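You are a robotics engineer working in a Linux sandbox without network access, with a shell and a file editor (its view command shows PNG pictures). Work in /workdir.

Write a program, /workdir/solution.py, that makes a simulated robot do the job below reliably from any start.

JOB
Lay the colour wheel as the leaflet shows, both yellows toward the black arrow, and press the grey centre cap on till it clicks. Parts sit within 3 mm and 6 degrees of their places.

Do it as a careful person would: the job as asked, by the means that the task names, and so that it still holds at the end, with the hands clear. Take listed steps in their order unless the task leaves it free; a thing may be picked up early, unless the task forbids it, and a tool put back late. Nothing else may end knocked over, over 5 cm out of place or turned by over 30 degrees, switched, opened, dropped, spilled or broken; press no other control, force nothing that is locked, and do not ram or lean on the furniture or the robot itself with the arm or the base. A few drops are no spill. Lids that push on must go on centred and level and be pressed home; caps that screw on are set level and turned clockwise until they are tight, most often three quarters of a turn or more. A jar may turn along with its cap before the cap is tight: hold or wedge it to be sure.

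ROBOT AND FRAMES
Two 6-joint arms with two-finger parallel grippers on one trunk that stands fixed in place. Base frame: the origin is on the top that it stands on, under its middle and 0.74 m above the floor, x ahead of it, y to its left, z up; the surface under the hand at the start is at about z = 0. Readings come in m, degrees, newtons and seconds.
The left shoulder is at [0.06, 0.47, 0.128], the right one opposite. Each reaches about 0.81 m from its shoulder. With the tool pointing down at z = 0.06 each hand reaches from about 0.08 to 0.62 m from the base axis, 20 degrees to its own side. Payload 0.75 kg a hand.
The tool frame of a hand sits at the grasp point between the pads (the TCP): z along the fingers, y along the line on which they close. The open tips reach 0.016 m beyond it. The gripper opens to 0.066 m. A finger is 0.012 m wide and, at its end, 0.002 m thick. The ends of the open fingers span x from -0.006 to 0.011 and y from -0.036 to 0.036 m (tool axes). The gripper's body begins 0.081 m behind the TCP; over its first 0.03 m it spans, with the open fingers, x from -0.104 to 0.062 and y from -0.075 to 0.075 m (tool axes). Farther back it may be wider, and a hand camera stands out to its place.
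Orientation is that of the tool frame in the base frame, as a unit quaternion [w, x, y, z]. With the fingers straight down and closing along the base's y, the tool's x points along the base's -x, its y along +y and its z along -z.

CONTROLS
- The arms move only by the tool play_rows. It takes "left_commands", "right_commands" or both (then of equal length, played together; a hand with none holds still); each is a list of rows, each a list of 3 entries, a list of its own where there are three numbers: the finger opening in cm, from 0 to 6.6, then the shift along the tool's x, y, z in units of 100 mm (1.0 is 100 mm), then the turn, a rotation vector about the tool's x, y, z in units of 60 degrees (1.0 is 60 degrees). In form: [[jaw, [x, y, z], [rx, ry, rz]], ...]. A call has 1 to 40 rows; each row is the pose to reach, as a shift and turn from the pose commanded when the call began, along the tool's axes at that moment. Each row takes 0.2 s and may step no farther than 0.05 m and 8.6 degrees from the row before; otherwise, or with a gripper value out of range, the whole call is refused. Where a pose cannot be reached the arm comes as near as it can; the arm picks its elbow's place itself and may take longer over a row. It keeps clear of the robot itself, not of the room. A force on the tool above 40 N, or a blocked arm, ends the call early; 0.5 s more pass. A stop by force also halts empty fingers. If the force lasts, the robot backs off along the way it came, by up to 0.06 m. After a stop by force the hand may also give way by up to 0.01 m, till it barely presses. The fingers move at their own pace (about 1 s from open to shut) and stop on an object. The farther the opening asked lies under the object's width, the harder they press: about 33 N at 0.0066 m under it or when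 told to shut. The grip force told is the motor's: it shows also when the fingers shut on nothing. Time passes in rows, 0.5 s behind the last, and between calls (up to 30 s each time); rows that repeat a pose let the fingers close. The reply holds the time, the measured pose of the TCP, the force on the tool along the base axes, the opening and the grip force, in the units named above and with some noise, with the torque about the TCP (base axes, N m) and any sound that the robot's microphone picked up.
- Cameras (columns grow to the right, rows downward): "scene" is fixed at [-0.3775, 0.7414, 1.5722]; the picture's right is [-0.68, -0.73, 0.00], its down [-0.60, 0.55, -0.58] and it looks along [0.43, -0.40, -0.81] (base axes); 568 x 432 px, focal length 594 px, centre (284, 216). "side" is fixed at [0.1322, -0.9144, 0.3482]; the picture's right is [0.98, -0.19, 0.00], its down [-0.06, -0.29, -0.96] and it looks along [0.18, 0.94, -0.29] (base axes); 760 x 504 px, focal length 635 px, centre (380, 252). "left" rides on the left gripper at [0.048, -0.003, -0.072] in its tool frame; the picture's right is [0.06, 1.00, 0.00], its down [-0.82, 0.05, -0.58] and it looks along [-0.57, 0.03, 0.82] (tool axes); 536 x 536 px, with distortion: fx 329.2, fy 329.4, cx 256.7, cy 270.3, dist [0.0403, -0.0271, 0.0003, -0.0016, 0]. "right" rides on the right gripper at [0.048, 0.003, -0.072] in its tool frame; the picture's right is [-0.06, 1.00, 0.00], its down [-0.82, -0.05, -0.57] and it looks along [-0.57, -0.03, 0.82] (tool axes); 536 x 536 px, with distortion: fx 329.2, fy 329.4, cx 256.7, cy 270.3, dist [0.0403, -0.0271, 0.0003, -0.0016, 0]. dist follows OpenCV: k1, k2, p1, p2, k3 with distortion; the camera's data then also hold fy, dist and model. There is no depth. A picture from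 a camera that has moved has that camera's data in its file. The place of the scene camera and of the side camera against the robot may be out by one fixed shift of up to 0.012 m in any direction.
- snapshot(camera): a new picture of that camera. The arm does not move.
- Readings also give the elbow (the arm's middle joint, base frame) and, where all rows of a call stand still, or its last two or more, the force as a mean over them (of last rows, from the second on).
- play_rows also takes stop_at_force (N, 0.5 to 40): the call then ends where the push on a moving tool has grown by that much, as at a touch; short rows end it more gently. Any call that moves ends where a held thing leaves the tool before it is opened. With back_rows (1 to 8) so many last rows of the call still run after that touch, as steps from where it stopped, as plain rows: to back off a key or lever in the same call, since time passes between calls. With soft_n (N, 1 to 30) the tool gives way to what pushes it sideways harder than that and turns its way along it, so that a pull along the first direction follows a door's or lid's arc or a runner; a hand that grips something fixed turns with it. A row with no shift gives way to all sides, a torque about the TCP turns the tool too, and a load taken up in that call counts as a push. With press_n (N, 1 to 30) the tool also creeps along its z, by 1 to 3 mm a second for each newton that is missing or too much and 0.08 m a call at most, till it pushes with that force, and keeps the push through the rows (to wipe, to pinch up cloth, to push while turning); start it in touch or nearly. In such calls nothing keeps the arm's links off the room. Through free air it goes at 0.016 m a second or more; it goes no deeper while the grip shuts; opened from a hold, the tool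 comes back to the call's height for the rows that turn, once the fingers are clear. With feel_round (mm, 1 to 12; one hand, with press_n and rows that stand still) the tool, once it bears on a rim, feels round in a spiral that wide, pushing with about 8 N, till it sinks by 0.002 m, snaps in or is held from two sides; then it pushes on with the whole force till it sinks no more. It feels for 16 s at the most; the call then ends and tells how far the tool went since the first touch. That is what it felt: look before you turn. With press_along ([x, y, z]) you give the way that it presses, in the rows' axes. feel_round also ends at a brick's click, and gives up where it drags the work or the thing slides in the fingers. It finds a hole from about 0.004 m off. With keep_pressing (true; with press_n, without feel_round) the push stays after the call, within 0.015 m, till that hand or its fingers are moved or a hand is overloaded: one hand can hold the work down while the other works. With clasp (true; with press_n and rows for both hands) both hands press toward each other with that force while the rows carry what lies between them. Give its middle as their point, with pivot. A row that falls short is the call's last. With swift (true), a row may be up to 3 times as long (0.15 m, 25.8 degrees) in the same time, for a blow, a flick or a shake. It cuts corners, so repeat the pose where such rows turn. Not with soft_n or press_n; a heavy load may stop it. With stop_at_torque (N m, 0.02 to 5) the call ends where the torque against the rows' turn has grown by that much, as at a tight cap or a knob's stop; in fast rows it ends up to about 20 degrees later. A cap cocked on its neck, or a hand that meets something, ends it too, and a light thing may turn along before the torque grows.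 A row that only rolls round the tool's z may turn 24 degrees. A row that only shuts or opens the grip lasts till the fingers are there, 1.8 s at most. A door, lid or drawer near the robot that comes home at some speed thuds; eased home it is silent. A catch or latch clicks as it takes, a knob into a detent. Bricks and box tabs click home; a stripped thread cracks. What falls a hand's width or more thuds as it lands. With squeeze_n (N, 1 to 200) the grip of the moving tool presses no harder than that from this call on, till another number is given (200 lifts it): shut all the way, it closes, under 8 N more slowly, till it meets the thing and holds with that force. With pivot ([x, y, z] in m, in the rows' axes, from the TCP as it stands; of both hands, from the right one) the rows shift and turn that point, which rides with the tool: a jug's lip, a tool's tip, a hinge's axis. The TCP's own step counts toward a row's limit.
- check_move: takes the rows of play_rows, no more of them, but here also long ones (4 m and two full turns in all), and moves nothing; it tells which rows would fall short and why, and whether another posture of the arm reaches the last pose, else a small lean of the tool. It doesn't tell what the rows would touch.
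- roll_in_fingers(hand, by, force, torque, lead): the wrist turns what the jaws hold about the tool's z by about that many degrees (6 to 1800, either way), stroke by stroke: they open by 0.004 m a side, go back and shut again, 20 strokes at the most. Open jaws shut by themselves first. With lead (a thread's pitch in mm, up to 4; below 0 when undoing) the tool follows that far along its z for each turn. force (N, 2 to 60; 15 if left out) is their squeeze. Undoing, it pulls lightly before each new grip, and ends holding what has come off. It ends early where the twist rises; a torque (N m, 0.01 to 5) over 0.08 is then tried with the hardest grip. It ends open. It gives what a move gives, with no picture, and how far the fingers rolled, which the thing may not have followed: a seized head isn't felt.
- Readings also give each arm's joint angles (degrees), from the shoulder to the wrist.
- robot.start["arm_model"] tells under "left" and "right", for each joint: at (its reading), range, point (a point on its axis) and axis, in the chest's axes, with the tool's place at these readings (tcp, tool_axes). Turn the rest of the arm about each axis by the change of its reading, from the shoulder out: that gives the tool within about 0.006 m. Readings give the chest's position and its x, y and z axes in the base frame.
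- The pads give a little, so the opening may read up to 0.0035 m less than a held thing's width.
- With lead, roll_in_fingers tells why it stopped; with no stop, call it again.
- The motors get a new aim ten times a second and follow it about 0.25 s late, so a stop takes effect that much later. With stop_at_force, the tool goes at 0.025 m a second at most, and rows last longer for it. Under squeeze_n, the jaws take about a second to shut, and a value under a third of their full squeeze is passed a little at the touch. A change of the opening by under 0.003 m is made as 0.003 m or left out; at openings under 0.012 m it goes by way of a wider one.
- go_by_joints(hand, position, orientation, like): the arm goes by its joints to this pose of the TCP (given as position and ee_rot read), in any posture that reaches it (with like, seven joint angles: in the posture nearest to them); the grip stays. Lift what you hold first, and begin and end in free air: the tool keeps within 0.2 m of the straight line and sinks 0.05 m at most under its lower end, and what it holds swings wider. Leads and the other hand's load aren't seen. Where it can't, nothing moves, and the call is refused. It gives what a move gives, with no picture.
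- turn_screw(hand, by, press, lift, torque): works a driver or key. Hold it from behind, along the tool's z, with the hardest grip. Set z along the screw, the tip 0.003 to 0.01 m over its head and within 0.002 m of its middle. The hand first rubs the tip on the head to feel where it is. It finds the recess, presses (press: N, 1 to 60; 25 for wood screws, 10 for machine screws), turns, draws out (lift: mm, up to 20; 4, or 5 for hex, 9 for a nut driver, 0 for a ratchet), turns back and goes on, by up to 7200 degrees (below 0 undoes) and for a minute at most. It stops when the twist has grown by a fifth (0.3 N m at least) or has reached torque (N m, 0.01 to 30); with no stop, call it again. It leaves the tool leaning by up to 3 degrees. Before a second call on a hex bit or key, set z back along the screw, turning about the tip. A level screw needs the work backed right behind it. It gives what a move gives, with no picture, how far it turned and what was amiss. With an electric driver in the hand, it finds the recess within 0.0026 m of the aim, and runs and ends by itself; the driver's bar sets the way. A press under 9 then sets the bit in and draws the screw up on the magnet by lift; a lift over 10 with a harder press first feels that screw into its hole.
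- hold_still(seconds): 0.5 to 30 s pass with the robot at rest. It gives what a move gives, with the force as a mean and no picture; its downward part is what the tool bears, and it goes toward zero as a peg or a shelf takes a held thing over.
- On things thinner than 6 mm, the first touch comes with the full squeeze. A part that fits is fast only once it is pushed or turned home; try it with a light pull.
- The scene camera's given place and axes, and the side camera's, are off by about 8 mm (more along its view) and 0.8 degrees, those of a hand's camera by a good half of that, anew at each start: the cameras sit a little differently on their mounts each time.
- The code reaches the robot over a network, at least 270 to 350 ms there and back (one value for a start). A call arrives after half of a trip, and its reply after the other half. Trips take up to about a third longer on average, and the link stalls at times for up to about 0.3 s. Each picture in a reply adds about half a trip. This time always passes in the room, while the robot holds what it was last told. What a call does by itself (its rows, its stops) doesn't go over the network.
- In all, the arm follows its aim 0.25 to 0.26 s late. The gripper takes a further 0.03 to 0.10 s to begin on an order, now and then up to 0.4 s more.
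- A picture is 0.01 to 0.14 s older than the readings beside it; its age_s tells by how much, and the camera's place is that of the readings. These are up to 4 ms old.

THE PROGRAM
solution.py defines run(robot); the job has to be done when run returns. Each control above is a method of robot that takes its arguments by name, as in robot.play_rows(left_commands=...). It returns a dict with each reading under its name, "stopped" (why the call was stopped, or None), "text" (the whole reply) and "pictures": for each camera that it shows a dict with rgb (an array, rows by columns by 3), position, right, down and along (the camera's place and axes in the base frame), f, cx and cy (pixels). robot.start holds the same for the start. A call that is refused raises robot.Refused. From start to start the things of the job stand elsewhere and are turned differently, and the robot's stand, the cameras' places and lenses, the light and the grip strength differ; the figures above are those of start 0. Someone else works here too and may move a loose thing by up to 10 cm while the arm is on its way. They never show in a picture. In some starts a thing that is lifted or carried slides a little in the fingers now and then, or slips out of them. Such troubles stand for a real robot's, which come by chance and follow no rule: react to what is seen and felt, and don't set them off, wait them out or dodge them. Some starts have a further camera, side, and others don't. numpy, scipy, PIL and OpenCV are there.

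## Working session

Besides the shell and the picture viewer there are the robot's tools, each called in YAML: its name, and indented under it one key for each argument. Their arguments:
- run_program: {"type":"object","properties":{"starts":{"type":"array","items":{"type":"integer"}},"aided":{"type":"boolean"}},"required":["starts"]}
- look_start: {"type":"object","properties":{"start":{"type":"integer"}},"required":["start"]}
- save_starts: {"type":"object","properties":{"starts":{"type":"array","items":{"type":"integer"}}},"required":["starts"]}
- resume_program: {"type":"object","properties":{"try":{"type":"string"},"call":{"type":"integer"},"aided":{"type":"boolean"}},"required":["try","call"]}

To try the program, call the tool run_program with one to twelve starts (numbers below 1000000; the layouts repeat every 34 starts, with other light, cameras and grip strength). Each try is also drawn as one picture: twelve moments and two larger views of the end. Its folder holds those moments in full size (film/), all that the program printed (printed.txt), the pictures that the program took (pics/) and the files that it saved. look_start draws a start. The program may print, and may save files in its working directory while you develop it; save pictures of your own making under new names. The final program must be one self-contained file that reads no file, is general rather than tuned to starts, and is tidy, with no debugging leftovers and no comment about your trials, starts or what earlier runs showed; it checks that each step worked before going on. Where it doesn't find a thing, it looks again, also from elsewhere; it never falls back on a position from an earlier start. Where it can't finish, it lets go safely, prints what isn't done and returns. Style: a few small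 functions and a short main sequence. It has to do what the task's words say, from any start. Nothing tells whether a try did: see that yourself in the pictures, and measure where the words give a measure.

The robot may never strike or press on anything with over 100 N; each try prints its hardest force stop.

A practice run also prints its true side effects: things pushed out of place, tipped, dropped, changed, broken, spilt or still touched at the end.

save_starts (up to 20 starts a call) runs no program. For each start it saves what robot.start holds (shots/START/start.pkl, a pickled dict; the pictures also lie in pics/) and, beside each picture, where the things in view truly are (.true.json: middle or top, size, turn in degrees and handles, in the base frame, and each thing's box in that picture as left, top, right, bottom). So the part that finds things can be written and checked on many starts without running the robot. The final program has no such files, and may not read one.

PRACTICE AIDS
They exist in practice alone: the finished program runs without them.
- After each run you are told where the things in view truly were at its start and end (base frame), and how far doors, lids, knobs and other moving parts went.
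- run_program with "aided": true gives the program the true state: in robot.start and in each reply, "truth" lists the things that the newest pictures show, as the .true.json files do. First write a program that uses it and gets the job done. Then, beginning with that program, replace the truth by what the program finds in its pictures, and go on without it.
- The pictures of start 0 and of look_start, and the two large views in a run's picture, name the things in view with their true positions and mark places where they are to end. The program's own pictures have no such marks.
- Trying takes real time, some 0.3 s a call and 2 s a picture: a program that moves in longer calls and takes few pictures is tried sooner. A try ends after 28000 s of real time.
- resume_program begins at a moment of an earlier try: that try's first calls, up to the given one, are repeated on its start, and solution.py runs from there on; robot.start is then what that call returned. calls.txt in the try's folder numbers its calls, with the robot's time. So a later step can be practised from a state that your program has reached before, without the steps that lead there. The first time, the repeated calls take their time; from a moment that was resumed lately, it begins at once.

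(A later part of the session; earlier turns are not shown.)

```bash
cd /workdir && ls && ls src dev runs && cat src/a_geometry.py src/b_things.py src/c_camera.py
```

```text
dev
pics
runs
shots
solution.py
src
start0
tools_up.py
v
dev:
an1.pkl
an1.py
an10.py
an11.pkl
an11.py
an12.py
an13.py
an14.py
an15.py
an15_0.pkl
an15_1.pkl
an16.py
an2.py
an3.py
an4.py
an5.py
an6.py
an7.pkl
an7.py
an8.py
an9.py
dbg.py
explore_base.py
geo_fit.py
kin.py
lib.py
rect.py
t_survey.py
vis0.py

runs:
002_start1
004_start10
005_start10
005_start12
006_start12
006_start17
006_start19
006_start24
006_start32
006_start8
007_start10
008_start10
009_start10
010_start10
010_start3
011_start10
012_start12
012_start19
012_start20
012_start24
012_start31
012_start32
012_start7
012_start8

src:
a_geometry.py
b_things.py
c_camera.py
d_arm.py
e_board.py
f_finding.py
"""Lay the colour wheel as the leaflet shows and press the centre cap on.

The arms first calibrate themselves on the board's pocket pattern. Every part is then found by its
outline, taken by its knob, dipped into its pocket with one corner first, and checked by the camera.
"""
from collections import namedtuple
from functools import cache, cached_property
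from itertools import count, product

import cv2
import numpy as np
from scipy.optimize import linear_sum_assignment
from scipy.spatial.transform import Rotation

X, Y, Z = np.eye(3)


# ---------------------------------------------------------------- poses (4 x 4; metres, degrees)

def turn(axis, degrees):
    return pose(cv2.Rodrigues(np.asarray(axis) * np.radians(degrees))[0])


def pose(rotation=np.eye(3), position=(0, 0, 0)):
    T = np.eye(4)
    T[:3, :3], T[:3, 3] = rotation, position
    return T


def shift(x=0.0, y=0.0, z=0.0):
    return pose(position=(x, y, z))


def flat(x, y, yaw, z=0.0):
    return shift(x, y, z) @ turn(Z, yaw)


def inv(T):
    return pose(T[:3, :3].T, -T[:3, :3].T @ T[:3, 3])


def apply(T, points):
    return np.asarray(points) @ T[:3, :3].T + T[:3, 3]


def from_vector(v):
    return shift(*v[:3]) @ turn(v[3:], 1.0)


def to_vector(T):
    return np.r_[T[:3, 3], Rotation.from_matrix(T[:3, :3]).as_rotvec(degrees=True)]


def yaw_of(T):
    return np.degrees(np.arctan2(T[1, 0], T[0, 0]))


def tilt_of(T):
    return np.degrees(np.arccos(np.clip(T[2, 2], -1, 1)))


def wrap(degrees):
    return (degrees + 180) % 360 - 180


def unit(v):
    return v / (np.linalg.norm(v, axis=-1, keepdims=True) + 1e-12)


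def distance(A, B):
    """Horizontal distance between two poses."""
    return np.linalg.norm(A[:2, 3] - B[:2, 3])


def slopes(function, x):
    return np.stack([(function(x + 0.05 * e) - function(x - 0.05 * e)) / 0.1 for e in np.eye(len(x))], 1)


def at_height(points, z):
    return np.c_[points, np.full(len(points), z)]


def polar(radius, degrees):
    a = np.radians(np.atleast_1d(degrees))
    return np.c_[np.cos(a), np.sin(a)] * np.reshape(radius, (-1, 1))


def outward(outline):
    """Unit normals of the sides of an anticlockwise outline."""
    side = unit(np.roll(outline, -1, 0) - outline)
    return np.c_[side[:, 1], -side[:, 0]]


def inset(outline, by):
    after = outward(outline)
    before = np.roll(after, 1, 0)
    return outline - by * (after + before) / (1 + (after * before).sum(1, keepdims=True))


def edges_of(outline, z, step=0.002):
    """Evenly spread points on an outline at height z, each with the direction of its side."""
    edges = []
    for a, b in zip(at_height(outline, z), at_height(np.roll(outline, -1, 0), z)):
        n = max(1, round(np.linalg.norm(b - a) / step))
        edges.append(np.c_[a + np.outer(np.arange(1, n + 1) / (n + 1), b - a), np.tile(unit(b - a), (n, 1))])
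    return np.vstack(edges)


def moved(T, edges):
    return np.c_[apply(T, edges[:, :3]), edges[:, 3:] @ T[:3, :3].T]


def facing(edges, eye):
    """Above zero for the edges of upright sides that are turned toward the eye."""
    return np.cross(unit(eye - edges[:, :3]), edges[:, 3:])[:, 2]


def prism(outline, low, high):
    return np.vstack([at_height(outline, low), at_height(outline, high)])


# ---------------------------------------------------------------- the kit

# The board's frame lies on its top, at the pin, with y toward the arrow.
BOARD_HALF, BOARD_TOP, POCKET_DEPTH, PIN_TOP = 0.1352, 0.020, 0.006, 0.018
SQUARE = polar(BOARD_HALF * 2 ** 0.5, [45, 135, 225, 315])
PIN = prism(polar(0.003, range(0, 360, 45)), 0, PIN_TOP)
ARROW = np.array([[0, 0.1245, 0], [-0.002, 0.1235, 0], [0.002, 0.1235, 0], [0, 0.126, 0]])
KNOB = polar(0.00645, range(0, 360, 15))


class Shape:
    """A flat part with a knob. Its frame lies under the knob, with y away from the pin."""
    thick, height, width, grip, yaws = 0.010, 0.027, 0.013, 0.0195, range(0, 360, 6)

    def __init__(self, cell, radius):
        self.radius = radius
        self.outline, self.pocket = inset(cell, 0.0027) - [0, radius], inset(cell, 0.0022) - [0, radius]
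        self.size = np.linalg.norm(self.outline, axis=1).max()
        self.top, self.foot = edges_of(self.outline, self.thick), edges_of(self.outline, 0)
        self.rim = edges_of(self.pocket, POCKET_DEPTH, 0.003)
        self.body, self.knob = prism(self.outline, 0, self.thick), prism(KNOB, self.thick, self.height)
        self.face = edges_of(inset(self.outline, 0.003), self.thick)[:, :3]

    def solids(self, T):
        return [apply(T, self.body), apply(T, self.knob)]

    def edges(self, view, T):
        """The edges that the view can show of this shape at pose T."""
        eye = view.eye(T)
        side = facing(self.top, eye) * self.thick * view.lens["f"] / np.linalg.norm(eye)
        body = np.vstack([self.top[(side < 0.7) | (side > 3.5)], self.foot[side >= 0.7]])
        body = body[view.shows(apply(T, body[:, :3]), [apply(T, self.knob)])]
        knob = cylinder_edges(KNOB, self.thick, self.height - 0.0017, eye)
        return np.vstack([body, knob[view.shows(apply(T, knob[:, :3]))]])


class Cap:
    """The round centre cap. Its frame lies in its underside."""
    thick, height, width, grip, yaws = 0.0145, 0.017, 0.022, 0.0105, [0]
    radius, size = 0, width / 2
    outline = polar(size, range(0, 360, 10))
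    top, body = edges_of(outline, thick), prism(outline, 0, height)
    face = at_height(polar(0.005, range(0, 360, 20)), height)

    def solids(self, T):
        return [apply(T, self.body)]

    def edges(self, view, T):
        edges = cylinder_edges(self.outline, 0, self.thick, view.eye(T))
        return edges[view.shows(apply(T, edges[:, :3]))]


def cylinder_edges(circle, low, high, eye):
    near, far = edges_of(circle, low), edges_of(circle, high)
    beside = unit(np.array([-eye[1], eye[0]])) * np.linalg.norm(circle[0])
    sides = [[*(s * beside), z, 0, 0, s] for s in (1, -1) for z in np.linspace(low, high, 7)[1:-1]]
    sides = sides if np.hypot(*eye[:2]) > 0.2 * eye[2] else []
    return np.vstack([near[facing(near, eye) > 0], far[facing(far, eye) < 0], *sides])


KITE = Shape(polar([0, 0.0386, 0.0772, 0.0386], [0, 30, 90, 150]), 0.0363)
TRIANGLE = Shape(polar(0.0772, [30, 90, 150]), 0.0555)
SEGMENT = Shape(polar([0.0793] + [0.1172] * 5 + [0.0793], [75, 75, 82.5, 90, 97.5, 105, 105]), 0.0915)
CAP = Cap()

# The leaflet's wheel, clockwise from the arrow: each colour's name and hue.
HUES = {"yellow": 53, "amber": 39, "orange": 23, "scarlet": 9, "red": -1, "magenta": -30, "violet": -78,
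        "indigo": -116, "blue": -142, "teal": -180, "green": 134, "lime": 82}
RING = list(HUES)


class Part:
    def __init__(self, colour, kind, shape, clockwise=0, sunk=POCKET_DEPTH):
        self.name, self.colour, self.shape = f"{colour} {kind}", colour, shape
        self.seat = turn(Z, -clockwise) @ shift(0, shape.radius, -sunk)
        self.pose, self.seated = None, False


def list_steps():
    """The leaflet's steps: the inner six, the ring of twelve, the cap."""
    kites = [Part(RING[i], "kite", KITE, 30 * i) for i in (0, 4, 8)]
    triangles = [Part(RING[i], "triangle", TRIANGLE, 30 * i) for i in (2, 6, 10)]
    ring = [Part(colour, "segment", SEGMENT, 30 * i) for i, colour in enumerate(RING)]
    return kites + triangles, ring, [Part("grey", "cap", CAP, sunk=POCKET_DEPTH - Shape.thick)]


# ---------------------------------------------------------------- pictures

class View:
    """A hand camera's picture, the place it was taken from and the pixels that the fingers hide."""

    def __init__(self, picture, place, fingers=()):
        self.lens, self.place = picture, place
        self.rgb = cv2.GaussianBlur(picture["rgb"].astype(np.float32), (0, 0), 0.8)
        self.pale = self.rgb.min(2)
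        self.hidden = np.ones(self.pale.shape, np.uint8)
        self.hidden[3:-3, 3:-3] = 0
        for finger in fingers:
            self.hidden = self.blot(self.hidden, self.project(finger), 9)

    @cached_property
    def contrast(self):
        """The picture in colours scaled so that wood grain and noise count for little."""
        steps = np.vstack([cv2.Sobel(self.rgb, -1, *d)[self.hidden == 0][::7] / 8 for d in ((1, 0), (0, 1))])
        for _ in range(3):
            W = np.linalg.inv(np.linalg.cholesky(steps.T @ steps / len(steps) + 0.15 * np.eye(3)))
            size = np.linalg.norm(steps @ W.T, axis=1)
            steps = steps[size <= np.percentile(size, 88)]
        return (self.rgb @ W.T).astype(np.float32)

    def project(self, points):
        P = apply(inv(self.place), points)
        x, y = (P[..., i] / np.maximum(P[..., 2], 1e-3) for i in (0, 1))
        k1, k2, p1, p2, _ = self.lens["dist"]
        r = np.minimum(x * x + y * y, 2.0)
        a, b = np.clip(x, -1.5, 1.5), np.clip(y, -1.5, 1.5)
        u = x * (1 + k1 * r + k2 * r * r) + 2 * p1 * a * b + p2 * (r + 2 * a * a)
        v = y * (1 + k1 * r + k2 * r * r) + 2 * p2 * a * b + p1 * (r + 2 * b * b)
        pixels = np.stack([u * self.lens["f"] + self.lens["cx"], v * self.lens["fy"] + self.lens["cy"]], -1)
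        return np.clip(pixels, -9000, 9000).astype(np.float32)

    @staticmethod
    def blot(mask, polygon, margin):
        corners = [np.round(polygon).astype(np.int32)]
        return cv2.polylines(cv2.fillPoly(mask.copy(), corners, 1), corners, True, 1, margin)

    def shows(self, points, solids=()):
        """Which points lie in the picture, clear of the fingers and of these convex solids."""
        mask = self.hidden
        for solid in solids:
            mask = self.blot(mask, cv2.convexHull(self.project(solid))[:, 0], 4)
        u, v = np.moveaxis(np.round(self.project(points)).astype(int), -1, 0)
        return mask[v.clip(0, mask.shape[0] - 1), u.clip(0, mask.shape[1] - 1)] == 0

    def eye(self, T):
        """The camera's position in the frame T."""
        return apply(inv(T), self.place[:3, 3])

    def colours(self, points):
        return sample(self.rgb, self.project(points)[None])[0]

    def from_above(self, image, T, half, pixel):
        """The xy plane of T drawn to scale (columns along x, rows along y), and where it is seen."""
        steps = np.arange(-round(half / pixel), round(half / pixel) + 1) * pixel
        x, y = np.meshgrid(steps, steps)
        points = apply(T, np.dstack([x, y, 0 * x]))
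        return sample(image, self.project(points)), self.shows(points)


def sample(image, pixels):
    pixels = np.ascontiguousarray(pixels, np.float32)
    return cv2.remap(image, pixels, None, cv2.INTER_LINEAR, borderMode=cv2.BORDER_REPLICATE)


def find_edges(view, image, edges, reach):
    """For edges (point, direction), the nearest clear step in the image within reach pixels.

    In a grey image the step has to go to dark on the edge's left. Gives the steps' pixels, the
    edges' normals in the picture and whether a step was found."""
    start = view.project(edges[:, :3]).astype(float)
    along = unit(view.project(edges[:, :3] + 5e-4 * edges[:, 3:]) - start)
    left = np.c_[along[:, 1], -along[:, 0]]
    s = np.arange(-reach - 1, reach + 1.01, 0.5)
    line = start[:, None] + left[:, None] * s[:, None]
    profile = sum(sample(image, line + k * along[:, None]) for k in (-1.5, 0, 1.5)) / 3
    step = profile[:, :-2] - profile[:, 2:]
    step = np.linalg.norm(step, axis=2) if image.ndim == 3 else step
    before, here, after, s = step[:, :-2], step[:, 1:-1], step[:, 2:], s[2:-2]
    merit = np.where((here >= before) & (here >= after), here, 0) * np.exp(-0.7 * (s / reach) ** 2)
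    best = np.arange(len(start)), merit.argmax(1)
    bend = np.minimum(before[best] - 2 * here[best] + after[best], -1e-6)
    offset = s[best[1]] + np.clip(0.25 * (before[best] - after[best]) / bend, -0.5, 0.5)
    return start + left * offset[:, None], left, merit[best] > 2.5


def fit(view, image, guess, model, leeway, reaches=(6, 4, 2.5, 1.5)):
    """The pose near the guess that lays a model's edges on the picture's, and the share that fits.

    model(T) gives the edges to be seen at pose T. leeway holds how far the guess may be off:
    sideways and in height (m), in tilt and in yaw (degrees)."""
    scale = np.repeat(leeway, (2, 1, 2, 1))
    change, share = np.zeros(6), 0.0
    for reach in reaches:
        T = guess @ from_vector(change * scale)
        edges = model(T)
        if len(edges) < 12:
            return guess, 0.0
        steps, normals, found = find_edges(view, image, moved(T, edges), reach)

        def misses(c):
            return ((view.project(apply(guess @ from_vector(c * scale), edges[:, :3])) - steps) * normals).sum(1)

        J = slopes(misses, change)
        for _ in range(5):
            miss = misses(change)
            weight = found / (1 + (4 * miss / reach) ** 2) ** 2 / (0.4 + reach / 3) ** 2
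            change -= np.linalg.solve(J.T @ (J * weight[:, None]) + np.eye(6), J.T @ (weight * miss) + change)
        share = np.mean(found & (abs(misses(change)) < 0.8))
    return guess @ from_vector(change * scale), share
```

```bash
cd /workdir && cat src/d_arm.py src/e_board.py
```

```text
# ---------------------------------------------------------------- the arms

UPPER_ARM, FOREARM, HAND = 0.3059, 0.3, 0.1997
LOWEST, HIGHEST = np.array([-170, -88, 16, -170, 15, -171]), np.array([170, 79, 162, 170, 122, 171])
OPEN = 0.066
# One finger's outline as the hand camera sees it (tool frame, y from its pad).
FINGER = np.array([[18, 100, -30], [18, 22, -30], [9, 1.5, 16], [9, 0, 16], [-1, 0, 16], [-27, 7, -55],
                   [-27, 100, -55]]) / 1000
# How far an arm may differ from its readings: joint zeros, bending, its base, its camera's mount.
ARM_LEEWAY = np.r_[1.5, 1.5, 1.5, 3, 3, 3, 1, 1, 1, [0.006] * 3, 0.4, 0.4, 0.01, 0.004, 0.004, 0.006, [0.5] * 3]
DITHER = np.array([0.65, 2.0, -1.45, 0.7, -0.8, 0.7])


class Stopped(Exception):
    """A move ended before its last row."""


def forward(q):
    elbow = turn(Z, q[0]) @ turn(Y, q[1]) @ shift(z=UPPER_ARM) @ turn(Y, q[2])
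    return elbow @ shift(z=FOREARM) @ turn(Z, q[3]) @ turn(Y, q[4]) @ turn(Z, q[5]) @ shift(z=HAND)


def inverse(T):
    """Joint angles for a tool pose in the shoulder's frame; out of reach, the arm is stretched."""
    wrist = T[:3, 3] - HAND * T[:3, 2]
    elbow = np.arccos(np.clip((wrist @ wrist - UPPER_ARM ** 2 - FOREARM ** 2) / (2 * UPPER_ARM * FOREARM), -1, 1))
    shoulder = (np.arctan2(np.hypot(*wrist[:2]), wrist[2])
                - np.arctan2(FOREARM * np.sin(elbow), UPPER_ARM + FOREARM * np.cos(elbow)))
    q = np.degrees([np.arctan2(wrist[1], wrist[0]), shoulder, elbow])
    W = turn(Y, -q[1] - q[2]) @ turn(Z, -q[0]) @ T
    return np.r_[q, np.degrees([np.arctan2(W[1, 2], W[0, 2]), np.arccos(W[2, 2]), np.arctan2(W[2, 1], -W[2, 0])])]


def short_steps(a, b):
    """Joint angles on the way from a to b, each near enough to the last for one row."""
    for n in count(int(abs(b - a).max() / 8) + 1):
        way = np.linspace(a, b, n + 1)
        steps = np.array([to_vector(inv(forward(p)) @ forward(q)) for p, q in zip(way, way[1:])])
        if np.linalg.norm(steps[:, :3], axis=1).max() < 0.04 and np.linalg.norm(steps[:, 3:], axis=1).max() < 8:
            return way[1:]


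def loads(q):
    """The weight on the shoulder, elbow and wrist, as shares of the most they bear."""
    upper, fore, hand = np.sin(np.radians([q[1], q[1] + q[2], q[1] + q[2] + q[4]]))
    return np.array([0.55 * upper + 0.35 * fore + 0.1 * hand, 0.75 * fore + 0.25 * hand, hand])


def droop(q):
    """By how much the soft joints hang below their command."""
    shoulder, elbow, _ = loads(q)
    return np.array([0, 1.5 * shoulder, 0.55 * elbow, 0, 0, 0])


def down(x, y, z, yaw, lean=0.0):
    """A tool pose with the fingers down; a lean swings their tips toward the camera's side."""
    return flat(x, y, yaw, z) @ turn(Y, 180 + lean)


def camera_pose(picture):
    axes = np.stack([picture["right"], picture["down"], picture["along"]], 1)
    return pose(Rotation.from_matrix(axes).as_matrix(), picture["position"])


def fingers(tool, gap):
    return [apply(tool, (FINGER + [0, gap / 2, 0]) * [1, side, 1]) for side in (1, -1)]


class Arm:
    """One arm. Joint angles are those of its readings; poses are true ones, once it is calibrated."""

    def __init__(self, robot, hand):
        self.robot, self.hand, self.side = robot, hand, 1 if hand == "left" else -1
        self.shoulder = shift(0.06, 0.47 * self.side, 0.128)
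        self.errors, self.trim, self.jaw = np.zeros(len(ARM_LEEWAY)), np.zeros(6), OPEN
        self.read(robot.start)
        self.mount = inv(self.shoulder @ forward(self.q)) @ camera_pose(robot.start["pictures"][hand])
        self.take_command()

    def bent(self, q, errors):
        bending = errors[6:9] * loads(q)
        return errors[:6] + [0, bending[0], bending[1], 0, bending[2], 0]

    def tool(self, q=None, errors=None):
        q, errors = self.q if q is None else q, self.errors if errors is None else errors
        return self.shoulder @ from_vector(errors[9:15]) @ forward(q + self.bent(q, errors))

    def camera(self, errors=None):
        """The camera's pose in the tool's frame."""
        return self.mount @ from_vector((self.errors if errors is None else errors)[15:])

    def joints(self, T):
        q = inverse(inv(self.shoulder @ from_vector(self.errors[9:15])) @ T)
        q = q - self.bent(q - self.errors[:6], self.errors)
        return q

    def reaches(self, T):
        q = self.joints(T)
        return bool(np.all((q > LOWEST) & (q < HIGHEST)))

    def read(self, reply):
        w, x, y, z = reply[self.hand + "_ee_rot"]
        self.q = inverse(inv(self.shoulder) @ pose(Rotation.from_quat([x, y, z, w]).as_matrix(),
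                                                   reply[self.hand + "_position"]))
        self.gap, self.reply = reply[self.hand + "_finger_gap"], reply

    def take_command(self):
        """Rows count from the pose last commanded: make that a known one, where the arm now is."""
        self.command = self.q - droop(self.q)
        T = self.shoulder @ forward(self.command)
        x, y, z, w = Rotation.from_matrix(T[:3, :3]).as_quat()
        self.read(self.robot.go_by_joints(hand=self.hand, position=T[:3, 3].tolist(), orientation=[w, x, y, z],
                                          like=self.reply[self.hand + "_joint angles"]))

    def play(self, path, **options):
        """Go through these joint angles, a row each, or more rows where the step is long."""
        aims = [self.command] + [q - droop(q) + self.trim for q in path]
        rows = [q for a, b in zip(aims, aims[1:]) for q in short_steps(a, b)]
        for i in range(0, len(rows), 22):
            steps = [to_vector(inv(forward(self.command)) @ forward(q)) for q in rows[i:i + 22]]
            commands = [[self.jaw * 100, (v[:3] * 10).tolist(), (v[3:] / 60).tolist()] for v in steps]
            self.read(self.robot.play_rows(**{self.hand + "_commands": commands}, **options))
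            self.command = rows[i:i + 22][-1]
            if self.reply["stopped"] or "out of reach" in self.reply["text"]:
                reason = self.reply["stopped"] or "out of reach"
                self.take_command()
                raise Stopped(reason)

    def settle(self, T, within=0.002, tries=4):
        """Go to a pose; a fading dither frees the joints from their friction."""
        q = self.joints(T)
        for _ in range(tries):
            self.play([q + DITHER * (-1) ** (k + 1) * (1 - k / 11) for k in range(12)])
            self.trim = np.clip(self.trim + 0.6 * (q - self.q), -1, 1)
            miss = self.tool()[:3, 3] - T[:3, 3]
            if np.linalg.norm(miss * [1, 1, 0.4]) < within:
                return

    def look(self):
        picture = self.robot.snapshot(camera=self.hand)["pictures"][self.hand]
        self.q = inverse(inv(self.shoulder) @ camera_pose(picture) @ inv(self.mount))
        return View(picture, self.tool() @ self.camera(), fingers(self.tool(), self.gap))

    def around(self, heading, radius, z, lean=0.0):
        """A pose at a heading (outward from straight ahead) and distance from the shoulder."""
        x, y = self.shoulder[:2, 3] + polar(radius, heading * self.side)[0]
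        return down(x, y, z, heading * self.side, lean)

    def swing(self, T):
        """Go to a pose by the joints and come to rest."""
        self.play([self.joints(T)] * 3)

    def park(self):
        self.swing(self.around(30, 0.28, 0.3, 15))


# ---------------------------------------------------------------- the board and the calibration

class Board:
    def __init__(self, parts):
        self.parts, self.pose = parts, None

    def edges(self, view, T, solids=()):
        """Edges from the pale top to something darker: its sides, the pockets, the parts in them."""
        eye, seated = view.eye(T), [p for p in self.parts if p.seated]
        rims, tops = [edges_of(SQUARE[::-1], 0, 0.005)], [np.zeros((0, 6))]
        for part in self.parts:
            rim, top = moved(part.seat, part.shape.rim), moved(part.seat, part.shape.top[::2])
            rims.append(rim[facing(rim, eye) > 0.1] if part.seated else rim)
            tops.append(top[(facing(top, eye) < 0) & part.seated])
        rims, tops = np.vstack(rims), np.vstack(tops)
        solids = [*solids, apply(T, PIN)] + [apply(T @ p.seat, p.shape.knob) for p in seated]
        above = [apply(T @ p.seat, at_height(inset(p.shape.outline, 0.001), p.shape.thick)) for p in seated]
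        return np.vstack([rims[view.shows(apply(T, rims[:, :3]), solids + above)],
                          tops[view.shows(apply(T, tops[:, :3]), solids)]])

    def pattern(self, yaw, pixel):
        """The pockets as a template, dark on pale."""
        half = round(0.128 / pixel)
        image = np.ones((2 * half + 1,) * 2, np.float32)
        for part in self.parts:
            corners = apply(turn(Z, yaw) @ part.seat, at_height(part.shape.pocket, 0))[:, :2] / pixel + half
            cv2.fillPoly(image, [np.round(corners * 16).astype(np.int32)], 0, cv2.LINE_8, 4)
        image -= cv2.GaussianBlur(image, (0, 0), 4)
        return image / np.linalg.norm(image)

    def search(self, view, guess, reach, yaws, scales=(1.0,)):
        """Match the pockets' pattern within reach of the guess, then fit all edges to the picture."""
        pixel, best = 0.002, (-np.inf, guess)
        for scale in scales:
            image, seen = view.from_above(view.pale, guess, (0.128 + reach) * scale, pixel * scale)
            image, seen = np.log(image + 20), seen.astype(np.float32)
            image = (image - cv2.GaussianBlur(image * seen, (0, 0), 4) / (cv2.GaussianBlur(seen, (0, 0), 4) + 1e-3)) * seen
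            for yaw in yaws:
                scores = cv2.matchTemplate(image, self.pattern(yaw, pixel), cv2.TM_CCORR)
                _, score, _, at = cv2.minMaxLoc(scores)
                if score > best[0]:
                    T = guess @ flat(*(np.array(at) - (len(scores) - 1) / 2) * pixel * scale, yaw)
                    T[:3, 3] += (T[:3, 3] - view.place[:3, 3]) * (1 / scale - 1)
                    best = score, T
        return fit(view, view.pale, best[1], lambda T: self.edges(view, T), (0.01, 0.01, 5, 5), (8, 6, 4, 3, 2, 1.5))


def find_board(arm, board):
    """Find the pockets; their pattern tells the board's turn up to a third of a circle."""
    for x, y, yaw in ((0.24, 0, 0), (0.25, 0.1, -15), (0.2, -0.05, 0), (0.33, 0.15, -30), (0.15, 0.15, 0)):
        arm.swing(down(x, y * arm.side, 0.27, yaw * arm.side, 5))
        view = arm.look()
        T, share = board.search(view, flat(x + 0.12, 0, 0, BOARD_TOP), 0.24, range(0, 120, 3), (0.93, 1, 1.07))
        if share > 0.5:
            board.pose = T
            return True
    return False


def board_viewpoints(arm, board, number):
    """Reachable places to see the board from, as unlike one another as can be, in a short round."""
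    toward = unit((arm.shoulder[:3, 3] - board.pose[:3, 3]) * [1, 1, 0])
    choices = []
    for yaw, lean, roll, far in product(range(0, 360, 20), (-12, 8, 28), (-18, 0, 18), (0.11, 0.2)):
        T = down(0, 0, 0, yaw, lean) @ turn(X, roll)
        T[:3, 3] = board.pose[:3, 3] + 0.04 * toward - far * (T[:3, :3] @ unit(np.array([-0.45, 0, 0.9])))
        if arm.reaches(T) and arm.joints(T)[2] > 35 and T[2, 3] > 0.105 and T[0, 3] < board.pose[0, 3] + 0.03:
            choices.append(arm.joints(T))
    chosen = [arm.q]
    while choices and len(chosen) <= number:
        gaps = np.linalg.norm((np.array(choices)[:, None] - chosen) * [3, 3, 2, 3, 3, 1], axis=2).min(1)
        chosen.append(choices.pop(gaps.argmax()))
    return sorted(chosen[1:], key=lambda q: q[5])


def fingertips(views):
    """Inner columns and top rows of the open fingers: the two patches that stay dark in all views."""
    bright = np.percentile([view.rgb[..., 0] for view in views], 80, axis=0)
    dark = cv2.morphologyEx((bright < 0.45 * np.median(bright[:150])).astype(np.uint8), cv2.MORPH_OPEN, np.ones((3, 3)))
    boxes = cv2.connectedComponentsWithStats(dark)[2][1:].tolist()
    left, right = sorted(sorted(boxes, key=lambda box: -box[4])[:2])
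    return np.array([left[0] + left[2], right[0], left[1], right[1]]) - 0.5


def solve_errors(arm, board, sightings, tips, board_known):
    """Fit the arm's errors and the board's place to sightings (joint angles, board in the camera)."""
    start, probe = flat(*board.pose[:2, 3], yaw_of(board.pose), BOARD_TOP), sightings[0][2]

    def place(x):
        return start @ flat(x[0] / 100, x[1] / 100, x[2])

    def misses(x):
        errors = x[3:] * ARM_LEEWAY
        camera = arm.camera(errors)
        found = [to_vector(inv(arm.tool(q, errors)) @ place(x) @ inv(camera @ seen)) / np.repeat([4e-4, 0.08], 3)
                 for q, seen, _ in sightings] + [x[3:], x[:3] * (30 if board_known else 0.1)]
        if tips is not None:
            right, left = (probe.project(finger) for finger in fingers(probe.place @ inv(camera), OPEN))
            found.append(([left[4, 0], right[4, 0], left[3, 1], right[3, 1]] - tips) / 1.5)
        return np.concatenate(found)

    x = np.r_[0, 0, 0, arm.errors / ARM_LEEWAY]
    for _ in range(5):
        miss, weight = misses(x), np.ones(len(misses(x)))
        weight[:6 * len(sightings)] = (1 + miss[:6 * len(sightings)] ** 2 / 9) ** -0.5
        x -= np.linalg.lstsq(slopes(misses, x) * weight[:, None], miss * weight, rcond=None)[0]
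    arm.errors, board.pose = x[3:] * ARM_LEEWAY, place(x)


def calibrate(arm, board, board_known):
    """Learn where the arm and its camera truly are from many views of the board."""
    sightings, views = [], []
    for q in board_viewpoints(arm, board, 12):
        arm.play([q])
        arm.settle(arm.tool(q), tries=1)
        views.append(arm.look())
        T, share = board.search(views[-1], board.pose, 0.06, range(-9, 10, 3), (0.88, 0.94, 1, 1.06, 1.12))
        if share > 0.5:
            sightings.append((arm.q, inv(views[-1].place) @ T, views[-1]))
            solve_errors(arm, board, sightings, None, board_known)
    if len(sightings) < 5:
        return None
    solve_errors(arm, board, sightings, fingertips(views), board_known)
    return sightings


def turn_to_arrow(board, sightings):
    """Of the three turns that fit the pockets, take the one with the black arrow ahead."""
    def darkness(third):
        shades = []
        for _, seen, view in sightings:
            T = view.place @ seen @ turn(Z, third)
            arrow, beside = apply(T, ARROW), apply(T, ARROW + [0.035, 0, 0])
            if view.shows(np.vstack([arrow, beside])).all():
                shades.append(1 - view.colours(arrow).mean() / view.colours(beside).mean())
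        return np.median(shades) if shades else 0.25

    board.pose = board.pose @ turn(Z, max((0, 120, 240), key=darkness))
```

```bash
cd /workdir && cat src/f_finding.py dev/dbg.py dev/t_survey.py dev/lib.py dev/an15.py dev/an16.py
```

```text
# ---------------------------------------------------------------- finding the parts

Sighting = namedtuple("Sighting", "shape pose weight doubts")
PIXEL = 0.002


def edge_field(view, plane, half):
    """For each place on a plane, the doubled direction of the edge there, if there is one."""
    image, seen = view.from_above(view.contrast, plane, half, PIXEL / 2)
    image = cv2.GaussianBlur(image, (0, 0), 1)
    gx, gy = (cv2.Sobel(image, -1, *d) / 8 for d in ((1, 0), (0, 1)))
    xx, yy, xy = (gx * gx).sum(2), (gy * gy).sum(2), (gx * gy).sum(2)
    field = np.dstack([yy - xx, -2 * xy]) * (seen / (xx + yy + 9))[..., None]
    return np.ascontiguousarray(cv2.GaussianBlur(field, (0, 0), 1)[::2, ::2], np.float32)


def outline_matches(field, shape, yaws, least, number):
    """The best few places (x, y from the field's middle, yaw, score) for the shape's top outline."""
    half = int(shape.size / PIXEL) + 1
    padded, scores = np.pad(field, ((half, half), (half, half), (0, 0))), []
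    for yaw in yaws:
        edges, template = moved(turn(Z, yaw), shape.top), np.zeros((2 * half + 1, 2 * half + 1, 2), np.float32)
        column, row = (np.round(edges[:, :2] / PIXEL).astype(int) + half).T
        np.add.at(template, (row, column), np.c_[edges[:, 3] ** 2 - edges[:, 4] ** 2, 2 * edges[:, 3] * edges[:, 4]])
        scores.append(cv2.matchTemplate(padded, template, cv2.TM_CCORR) / len(edges))
    scores = np.array(scores)
    best = scores.max(0)
    peaks = np.argwhere((best == cv2.dilate(best, np.ones((7, 7)))) & (best > least))
    peaks = sorted(peaks.tolist(), key=lambda at: -best[tuple(at)])[:number]
    middle = (len(field) - 1) / 2
    return [((c - middle) * PIXEL, (r - middle) * PIXEL, yaws[scores[:, r, c].argmax()], best[r, c]) for r, c in peaks]


@cache
def printed(word):
    """A segment's label as it is printed, in pixels of half a millimetre."""
    ink = cv2.putText(np.zeros((140, 700), np.uint8), word.upper(), (10, 100), cv2.FONT_HERSHEY_SIMPLEX, 3, 255, 10)
    x, y, w, h = cv2.boundingRect(ink)
    across = min(39, round(9.5 * w / h))
    up = round(0.88 * across * h / w)
    ink = cv2.resize(ink[y:y + h, x:x + w], (2 * across + 1, 2 * up + 1), interpolation=cv2.INTER_AREA)
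    ink = cv2.GaussianBlur(np.pad(ink.astype(np.float32), ((12 - up,), (43 - across,))), (0, 0), 1.6)
    return -ink if word in ("yellow", "amber", "orange", "lime") else ink


def read_label(view, T):
    """How much the label of the segment at pose T looks like each colour's name."""
    x, y = np.meshgrid(0.0004 + np.arange(43, -44, -1) / 2000, 0.014 + np.arange(-12, 13) / 2000)
    points = apply(T, np.dstack([x, y, 0 * x + SEGMENT.thick]))
    seen = view.shows(points, [apply(T, SEGMENT.knob)])

    def letters(image):
        image = image - image[seen].sum() / max(1, seen.sum())
        return unit((image - 0.7 * (image * seen).mean(1, keepdims=True))[seen])

    label = letters(sample(view.rgb.mean(2), view.project(points)))
    return {word: seen.mean() * (label @ letters(printed(word))) for word in RING}


def doubts_about(view, shape, T):
    """For each colour, how much speaks against it; None if no such thing lies at pose T."""
    points = apply(T, shape.face)
    colours = view.colours(points)[view.shows(points)]
    if len(colours) < 0.3 * len(points):
        return None
    r, g, b = face = np.median(colours, 0)
    if np.mean(np.linalg.norm(colours - face, axis=1) < 0.16 * np.linalg.norm(face)) < 0.5:
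        return None
    if shape is CAP:
        return {"grey": 0.0} if np.ptp(face) < 0.25 * face.max() and 0.3 < face.max() / np.median(view.rgb[:200, :, 0]) < 1.1 else None
    knob = apply(T, [[0, 0, shape.height]])
    if view.shows(knob)[0] and view.colours(knob).min() < face.min() + 12:
        return None
    hue, clipped = np.degrees(np.arctan2(3 ** 0.5 * (g - b), 2 * r - g - b)), face.max() > 248
    label = read_label(view, T) if shape is SEGMENT else dict.fromkeys(RING, 0)
    slack = {colour: (16 if clipped else 9) if -10 < HUES[colour] < 60 else 18 for colour in RING}
    return {colour: min(12, (wrap(hue - HUES[colour]) / slack[colour]) ** 2) + 8 * (max(label.values()) - label[colour])
            for colour in RING}


def sightings_in(view, shapes, around, reach, yaws=None, leeway=(0.005, 0.004, 0.7, 5), least=0.5):
    """Things of these shapes that lie within reach of a pose, in its plane."""
    found, fields = [], {}
    for shape in shapes:
        if shape.thick not in fields:
            fields[shape.thick] = edge_field(view, around @ shift(z=shape.thick), reach + max(s.size for s in shapes))
        matches = outline_matches(fields[shape.thick], shape, yaws or shape.yaws, least, 4 + int(40 * reach))
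        for x, y, yaw, score in matches:
            T = around @ flat(x, y, yaw)
            if max(abs(x), abs(y)) > reach or doubts_about(view, shape, T) is None:
                continue
            pixels = 0.0016 * view.lens["f"] / np.linalg.norm(view.eye(T))
            T, share = fit(view, view.contrast, T, lambda T: shape.edges(view, T), leeway, (1 + 2 * pixels, 1 + pixels, 2, 1.5))
            doubts = doubts_about(view, shape, T)
            if share > 0.5 and doubts:
                found.append(Sighting(shape, T, score * share, doubts))
    return found



# ---- debug
import pickle as _pk, sys as _sys, time as _time, os as _os
np.set_printoptions(precision=2,suppress=True,linewidth=200)
_LOG=open('log.txt','w')
def log(*a):
    print(*a,file=_LOG); _LOG.flush()
def mm(T): return np.r_[T[:3,3]*1000,to_vector(T)[3:]].round(2)
_NV=[0]
_look=Arm.look
def _look2(self):
    v=_look(self); v.n=_NV[0]; _NV[0]+=1; v.q=self.q.copy(); v.hand=self.hand; v.gap=self.gap; v.tool=self.tool()
    _pk.dump(dict(pic=v.lens,place=v.place,tool=v.tool,gap=v.gap,q=v.q,hand=v.hand),open('v%04d.pkl'%v.n,'wb'))
    return v
Arm.look=_look2
def run(robot):
    inner,ring=list_parts(); board=Board(inner+ring)
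    arms=[Arm(robot,h) for h in('left','right')]
    arms[1].park()
    _s=Board.search
    def s2(self,view,*a):
        t=_time.process_time(); T,sh=_s(self,view,*a); log('search',view.n,view.q.round(),mm(T),'%.2f'%sh,'%.1fs'%(_time.process_time()-t)); return T,sh
    Board.search=s2
    assert find_board(arms[0],board)
    S=[]; out={}
    for a in arms:
        if a is arms[1]: a.swing(a.around(-50,.35,.28,10))
        s=calibrate(a,board,a is arms[1]); S+=s
        log(a.hand,len(s),a.errors[:9],a.errors[9:12]*1000,a.errors[12:15],a.errors[15:18]*1000,a.errors[18:],mm(board.pose))
        r=np.array([mm(inv(a.tool(q))@board.pose@inv(seen)@inv(a.camera())) for q,seen,_ in s]); log('rms',np.sqrt((r**2).mean(0)))
        out[a.hand]=[]
        for h,r,z,l in [(h,.43,.27,8) for h in(-60,-36,-12,12)]+[(h,.28,.3,15) for h in(12,-12,-36,-60,-84)]:
            a.swing(a.around(h,r,z,l)); out[a.hand].append(a.look().n)
        a.park()
    turn_to_arrow(board,S)
    t=[x for x in robot.start['truth'] if 'board' in x['name']] if 'truth' in robot.start else None
    log('BOARD',board.pose[:2,3]*1000,yaw_of(board.pose),t)
    _pk.dump(dict(out=out,board=board.pose,truth=robot.start.get('truth'),errors=[a.errors for a in arms],S=[(q,seen,v.n) for q,seen,v in S]),open('survey.pkl','wb'))
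import glob,pickle,sys,time
for f in sorted(glob.glob('/workdir/src/[a-y]_*.py')): exec(compile(open(f).read(),f,'exec'))
np.set_printoptions(precision=2,suppress=True,linewidth=200)
def mm(T): return np.r_[T[:3,3]*1000,to_vector(T)[3:]].round(2)
def load(run,n):
    d=pickle.load(open(f'{run}/v{n:04d}.pkl','rb')); v=View(d['pic'],d['place'],fingers(d['tool'],d['gap'])); v.n=n; v.tool=d['tool']; v.hand=d['hand']; v.gap=d['gap']; return v
def draw(v,items,zoom=2,crop=None,at=None):
    im=cv2.resize(v.lens['rgb'][...,::-1],None,fx=zoom,fy=zoom,interpolation=cv2.INTER_CUBIC); U=[]
    for pts,col in items:
        u=(v.project(pts)+.5)*zoom-.5; U.append(u)
        for a in u: cv2.circle(im,(int(round(a[0])),int(round(a[1]))),1,col,-1)
    if crop:
        c=(np.vstack(U[:1]).mean(0) if at is None else np.array(at)*zoom).astype(int).clip(crop,len(im)-crop); im=im[c[1]-crop:c[1]+crop,c[0]-crop:c[0]+crop]
    return np.ascontiguousarray(im)
def sheet(ims,n,name='a'):
    ims=list(ims)
    while len(ims)%n: ims.append(0*ims[0])
    cv2.imwrite(f'/workdir/v/{name}.jpg',np.vstack([np.hstack(ims[i:i+n]) for i in range(0,len(ims),n)]),[1,88])
exec(open('/workdir/dev/lib.py').read())
SH={'kite':KITE,'triangle':TRIANGLE,'segment':SEGMENT}
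D=[]
for run in sorted(glob.glob('/workdir/runs/012_*'))[int(sys.argv[1])::2]:
    try: S=pickle.load(open(run+'/survey.pkl','rb'))
    except: continue
    tr={}
    for t in S['truth']:
        if 'board' in t['name']: off=S['board']@inv(flat(*t['centre'][:2],t['yaw'],S['board'][2,3])); continue
        sh=SH[t['name'].split()[1]]; mid=(sh.outline.max(0)+sh.outline.min(0))/2
        tr[t['name']]=(sh,flat(*t['centre'][:2],t['yaw'])@shift(*-mid))
    t0=time.time()
    for n in S['out']['left']+S['out']['right']:
        v=load(run,n); v.place=shift(z=.002)@v.place
        c=v.place[:3,3]+v.place[:3,2]*v.place[2,3]/-v.place[2,2]
        for s in sightings_in(v,[KITE,TRIANGLE,SEGMENT,CAP],shift(c[0],c[1]),.25):
            name=[k for k,(sh,P) in tr.items() if distance(off@P,s.pose)<.02]
            good=bool(name) and tr[name[0]][0] is s.shape and abs(wrap(yaw_of(s.pose)-yaw_of(tr[name[0]][1])))<8
            kind=[k for k in SH if SH[k] is s.shape]
            D.append(dict(run=run,n=n,kind=kind[0] if kind else 'cap',T=s.pose,w=s.weight,doubts=s.doubts,name=name[0] if name else '',good=good,board=S['board'],face=np.median(v.colours(apply(s.pose,s.shape.face)),0)))
    print(run,time.time()-t0,[(k,c) for k in tr if (c:=sum(d['good'] and d['name']==k and d['run']==run for d in D))<2],flush=True)
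pickle.dump(D,open('/workdir/dev/an15_%s.pkl'%sys.argv[1],'wb'))
exec(open('/workdir/dev/lib.py').read())
D=sum((pickle.load(open('/workdir/dev/an15_%d.pkl'%i,'rb')) for i in(0,1)),[])
G=[d for d in D if d['good']]
for k in sorted({d['name'] for d in G}):
    g=[d for d in G if d['name']==k]; c=k.split()[0]
    print(k.ljust(17),len(g),'w',np.percentile([d['w'] for d in g],[0,10,50]),'doubt',np.percentile([d['doubts'][c] for d in g],[50,90,100]),'margin',np.percentile([min(x for kk,x in d['doubts'].items() if kk!=c)-d['doubts'][c] for d in g],[0,10,50]))
def hue(c):
    r,g,b=c; return np.degrees(np.arctan2(3**.5*(g-b),2*r-g-b))
B=[]
for d in D:
    if d['good']: continue
    c=min(d['doubts'],key=d['doubts'].get); d['c']=c
    if not(d['kind']=='segment' and c in('teal','green','lime') and not d['name'] and d['w']>.45): B.append(d)
for c in('teal','green','lime'): print(c,np.percentile([(hue(d['face'])%360,d['doubts'][c]) for d in D if d.get('c')==c and d['kind']=='segment' and d['w']>.45],[0,50,100],axis=0).T)
print(len(B)); ims=[]
for d in sorted(B,key=lambda d:-d['w'])[:72]:
    v=load(d['run'],d['n']); v.place=shift(z=.002)@v.place; sh={'kite':KITE,'triangle':TRIANGLE,'segment':SEGMENT,'cap':CAP}[d['kind']]
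    im=draw(v,[(apply(d['T'],sh.edges(v,d['T'])[::2,:3]),(0,255,0))],2,56); cv2.putText(im,'%.2f %s %.1f'%(d['w'],d['c'][:3],d['doubts'][d['c']]),(0,12),0,.42,(255,255,255)); ims.append(im)
sheet(ims,12)
```

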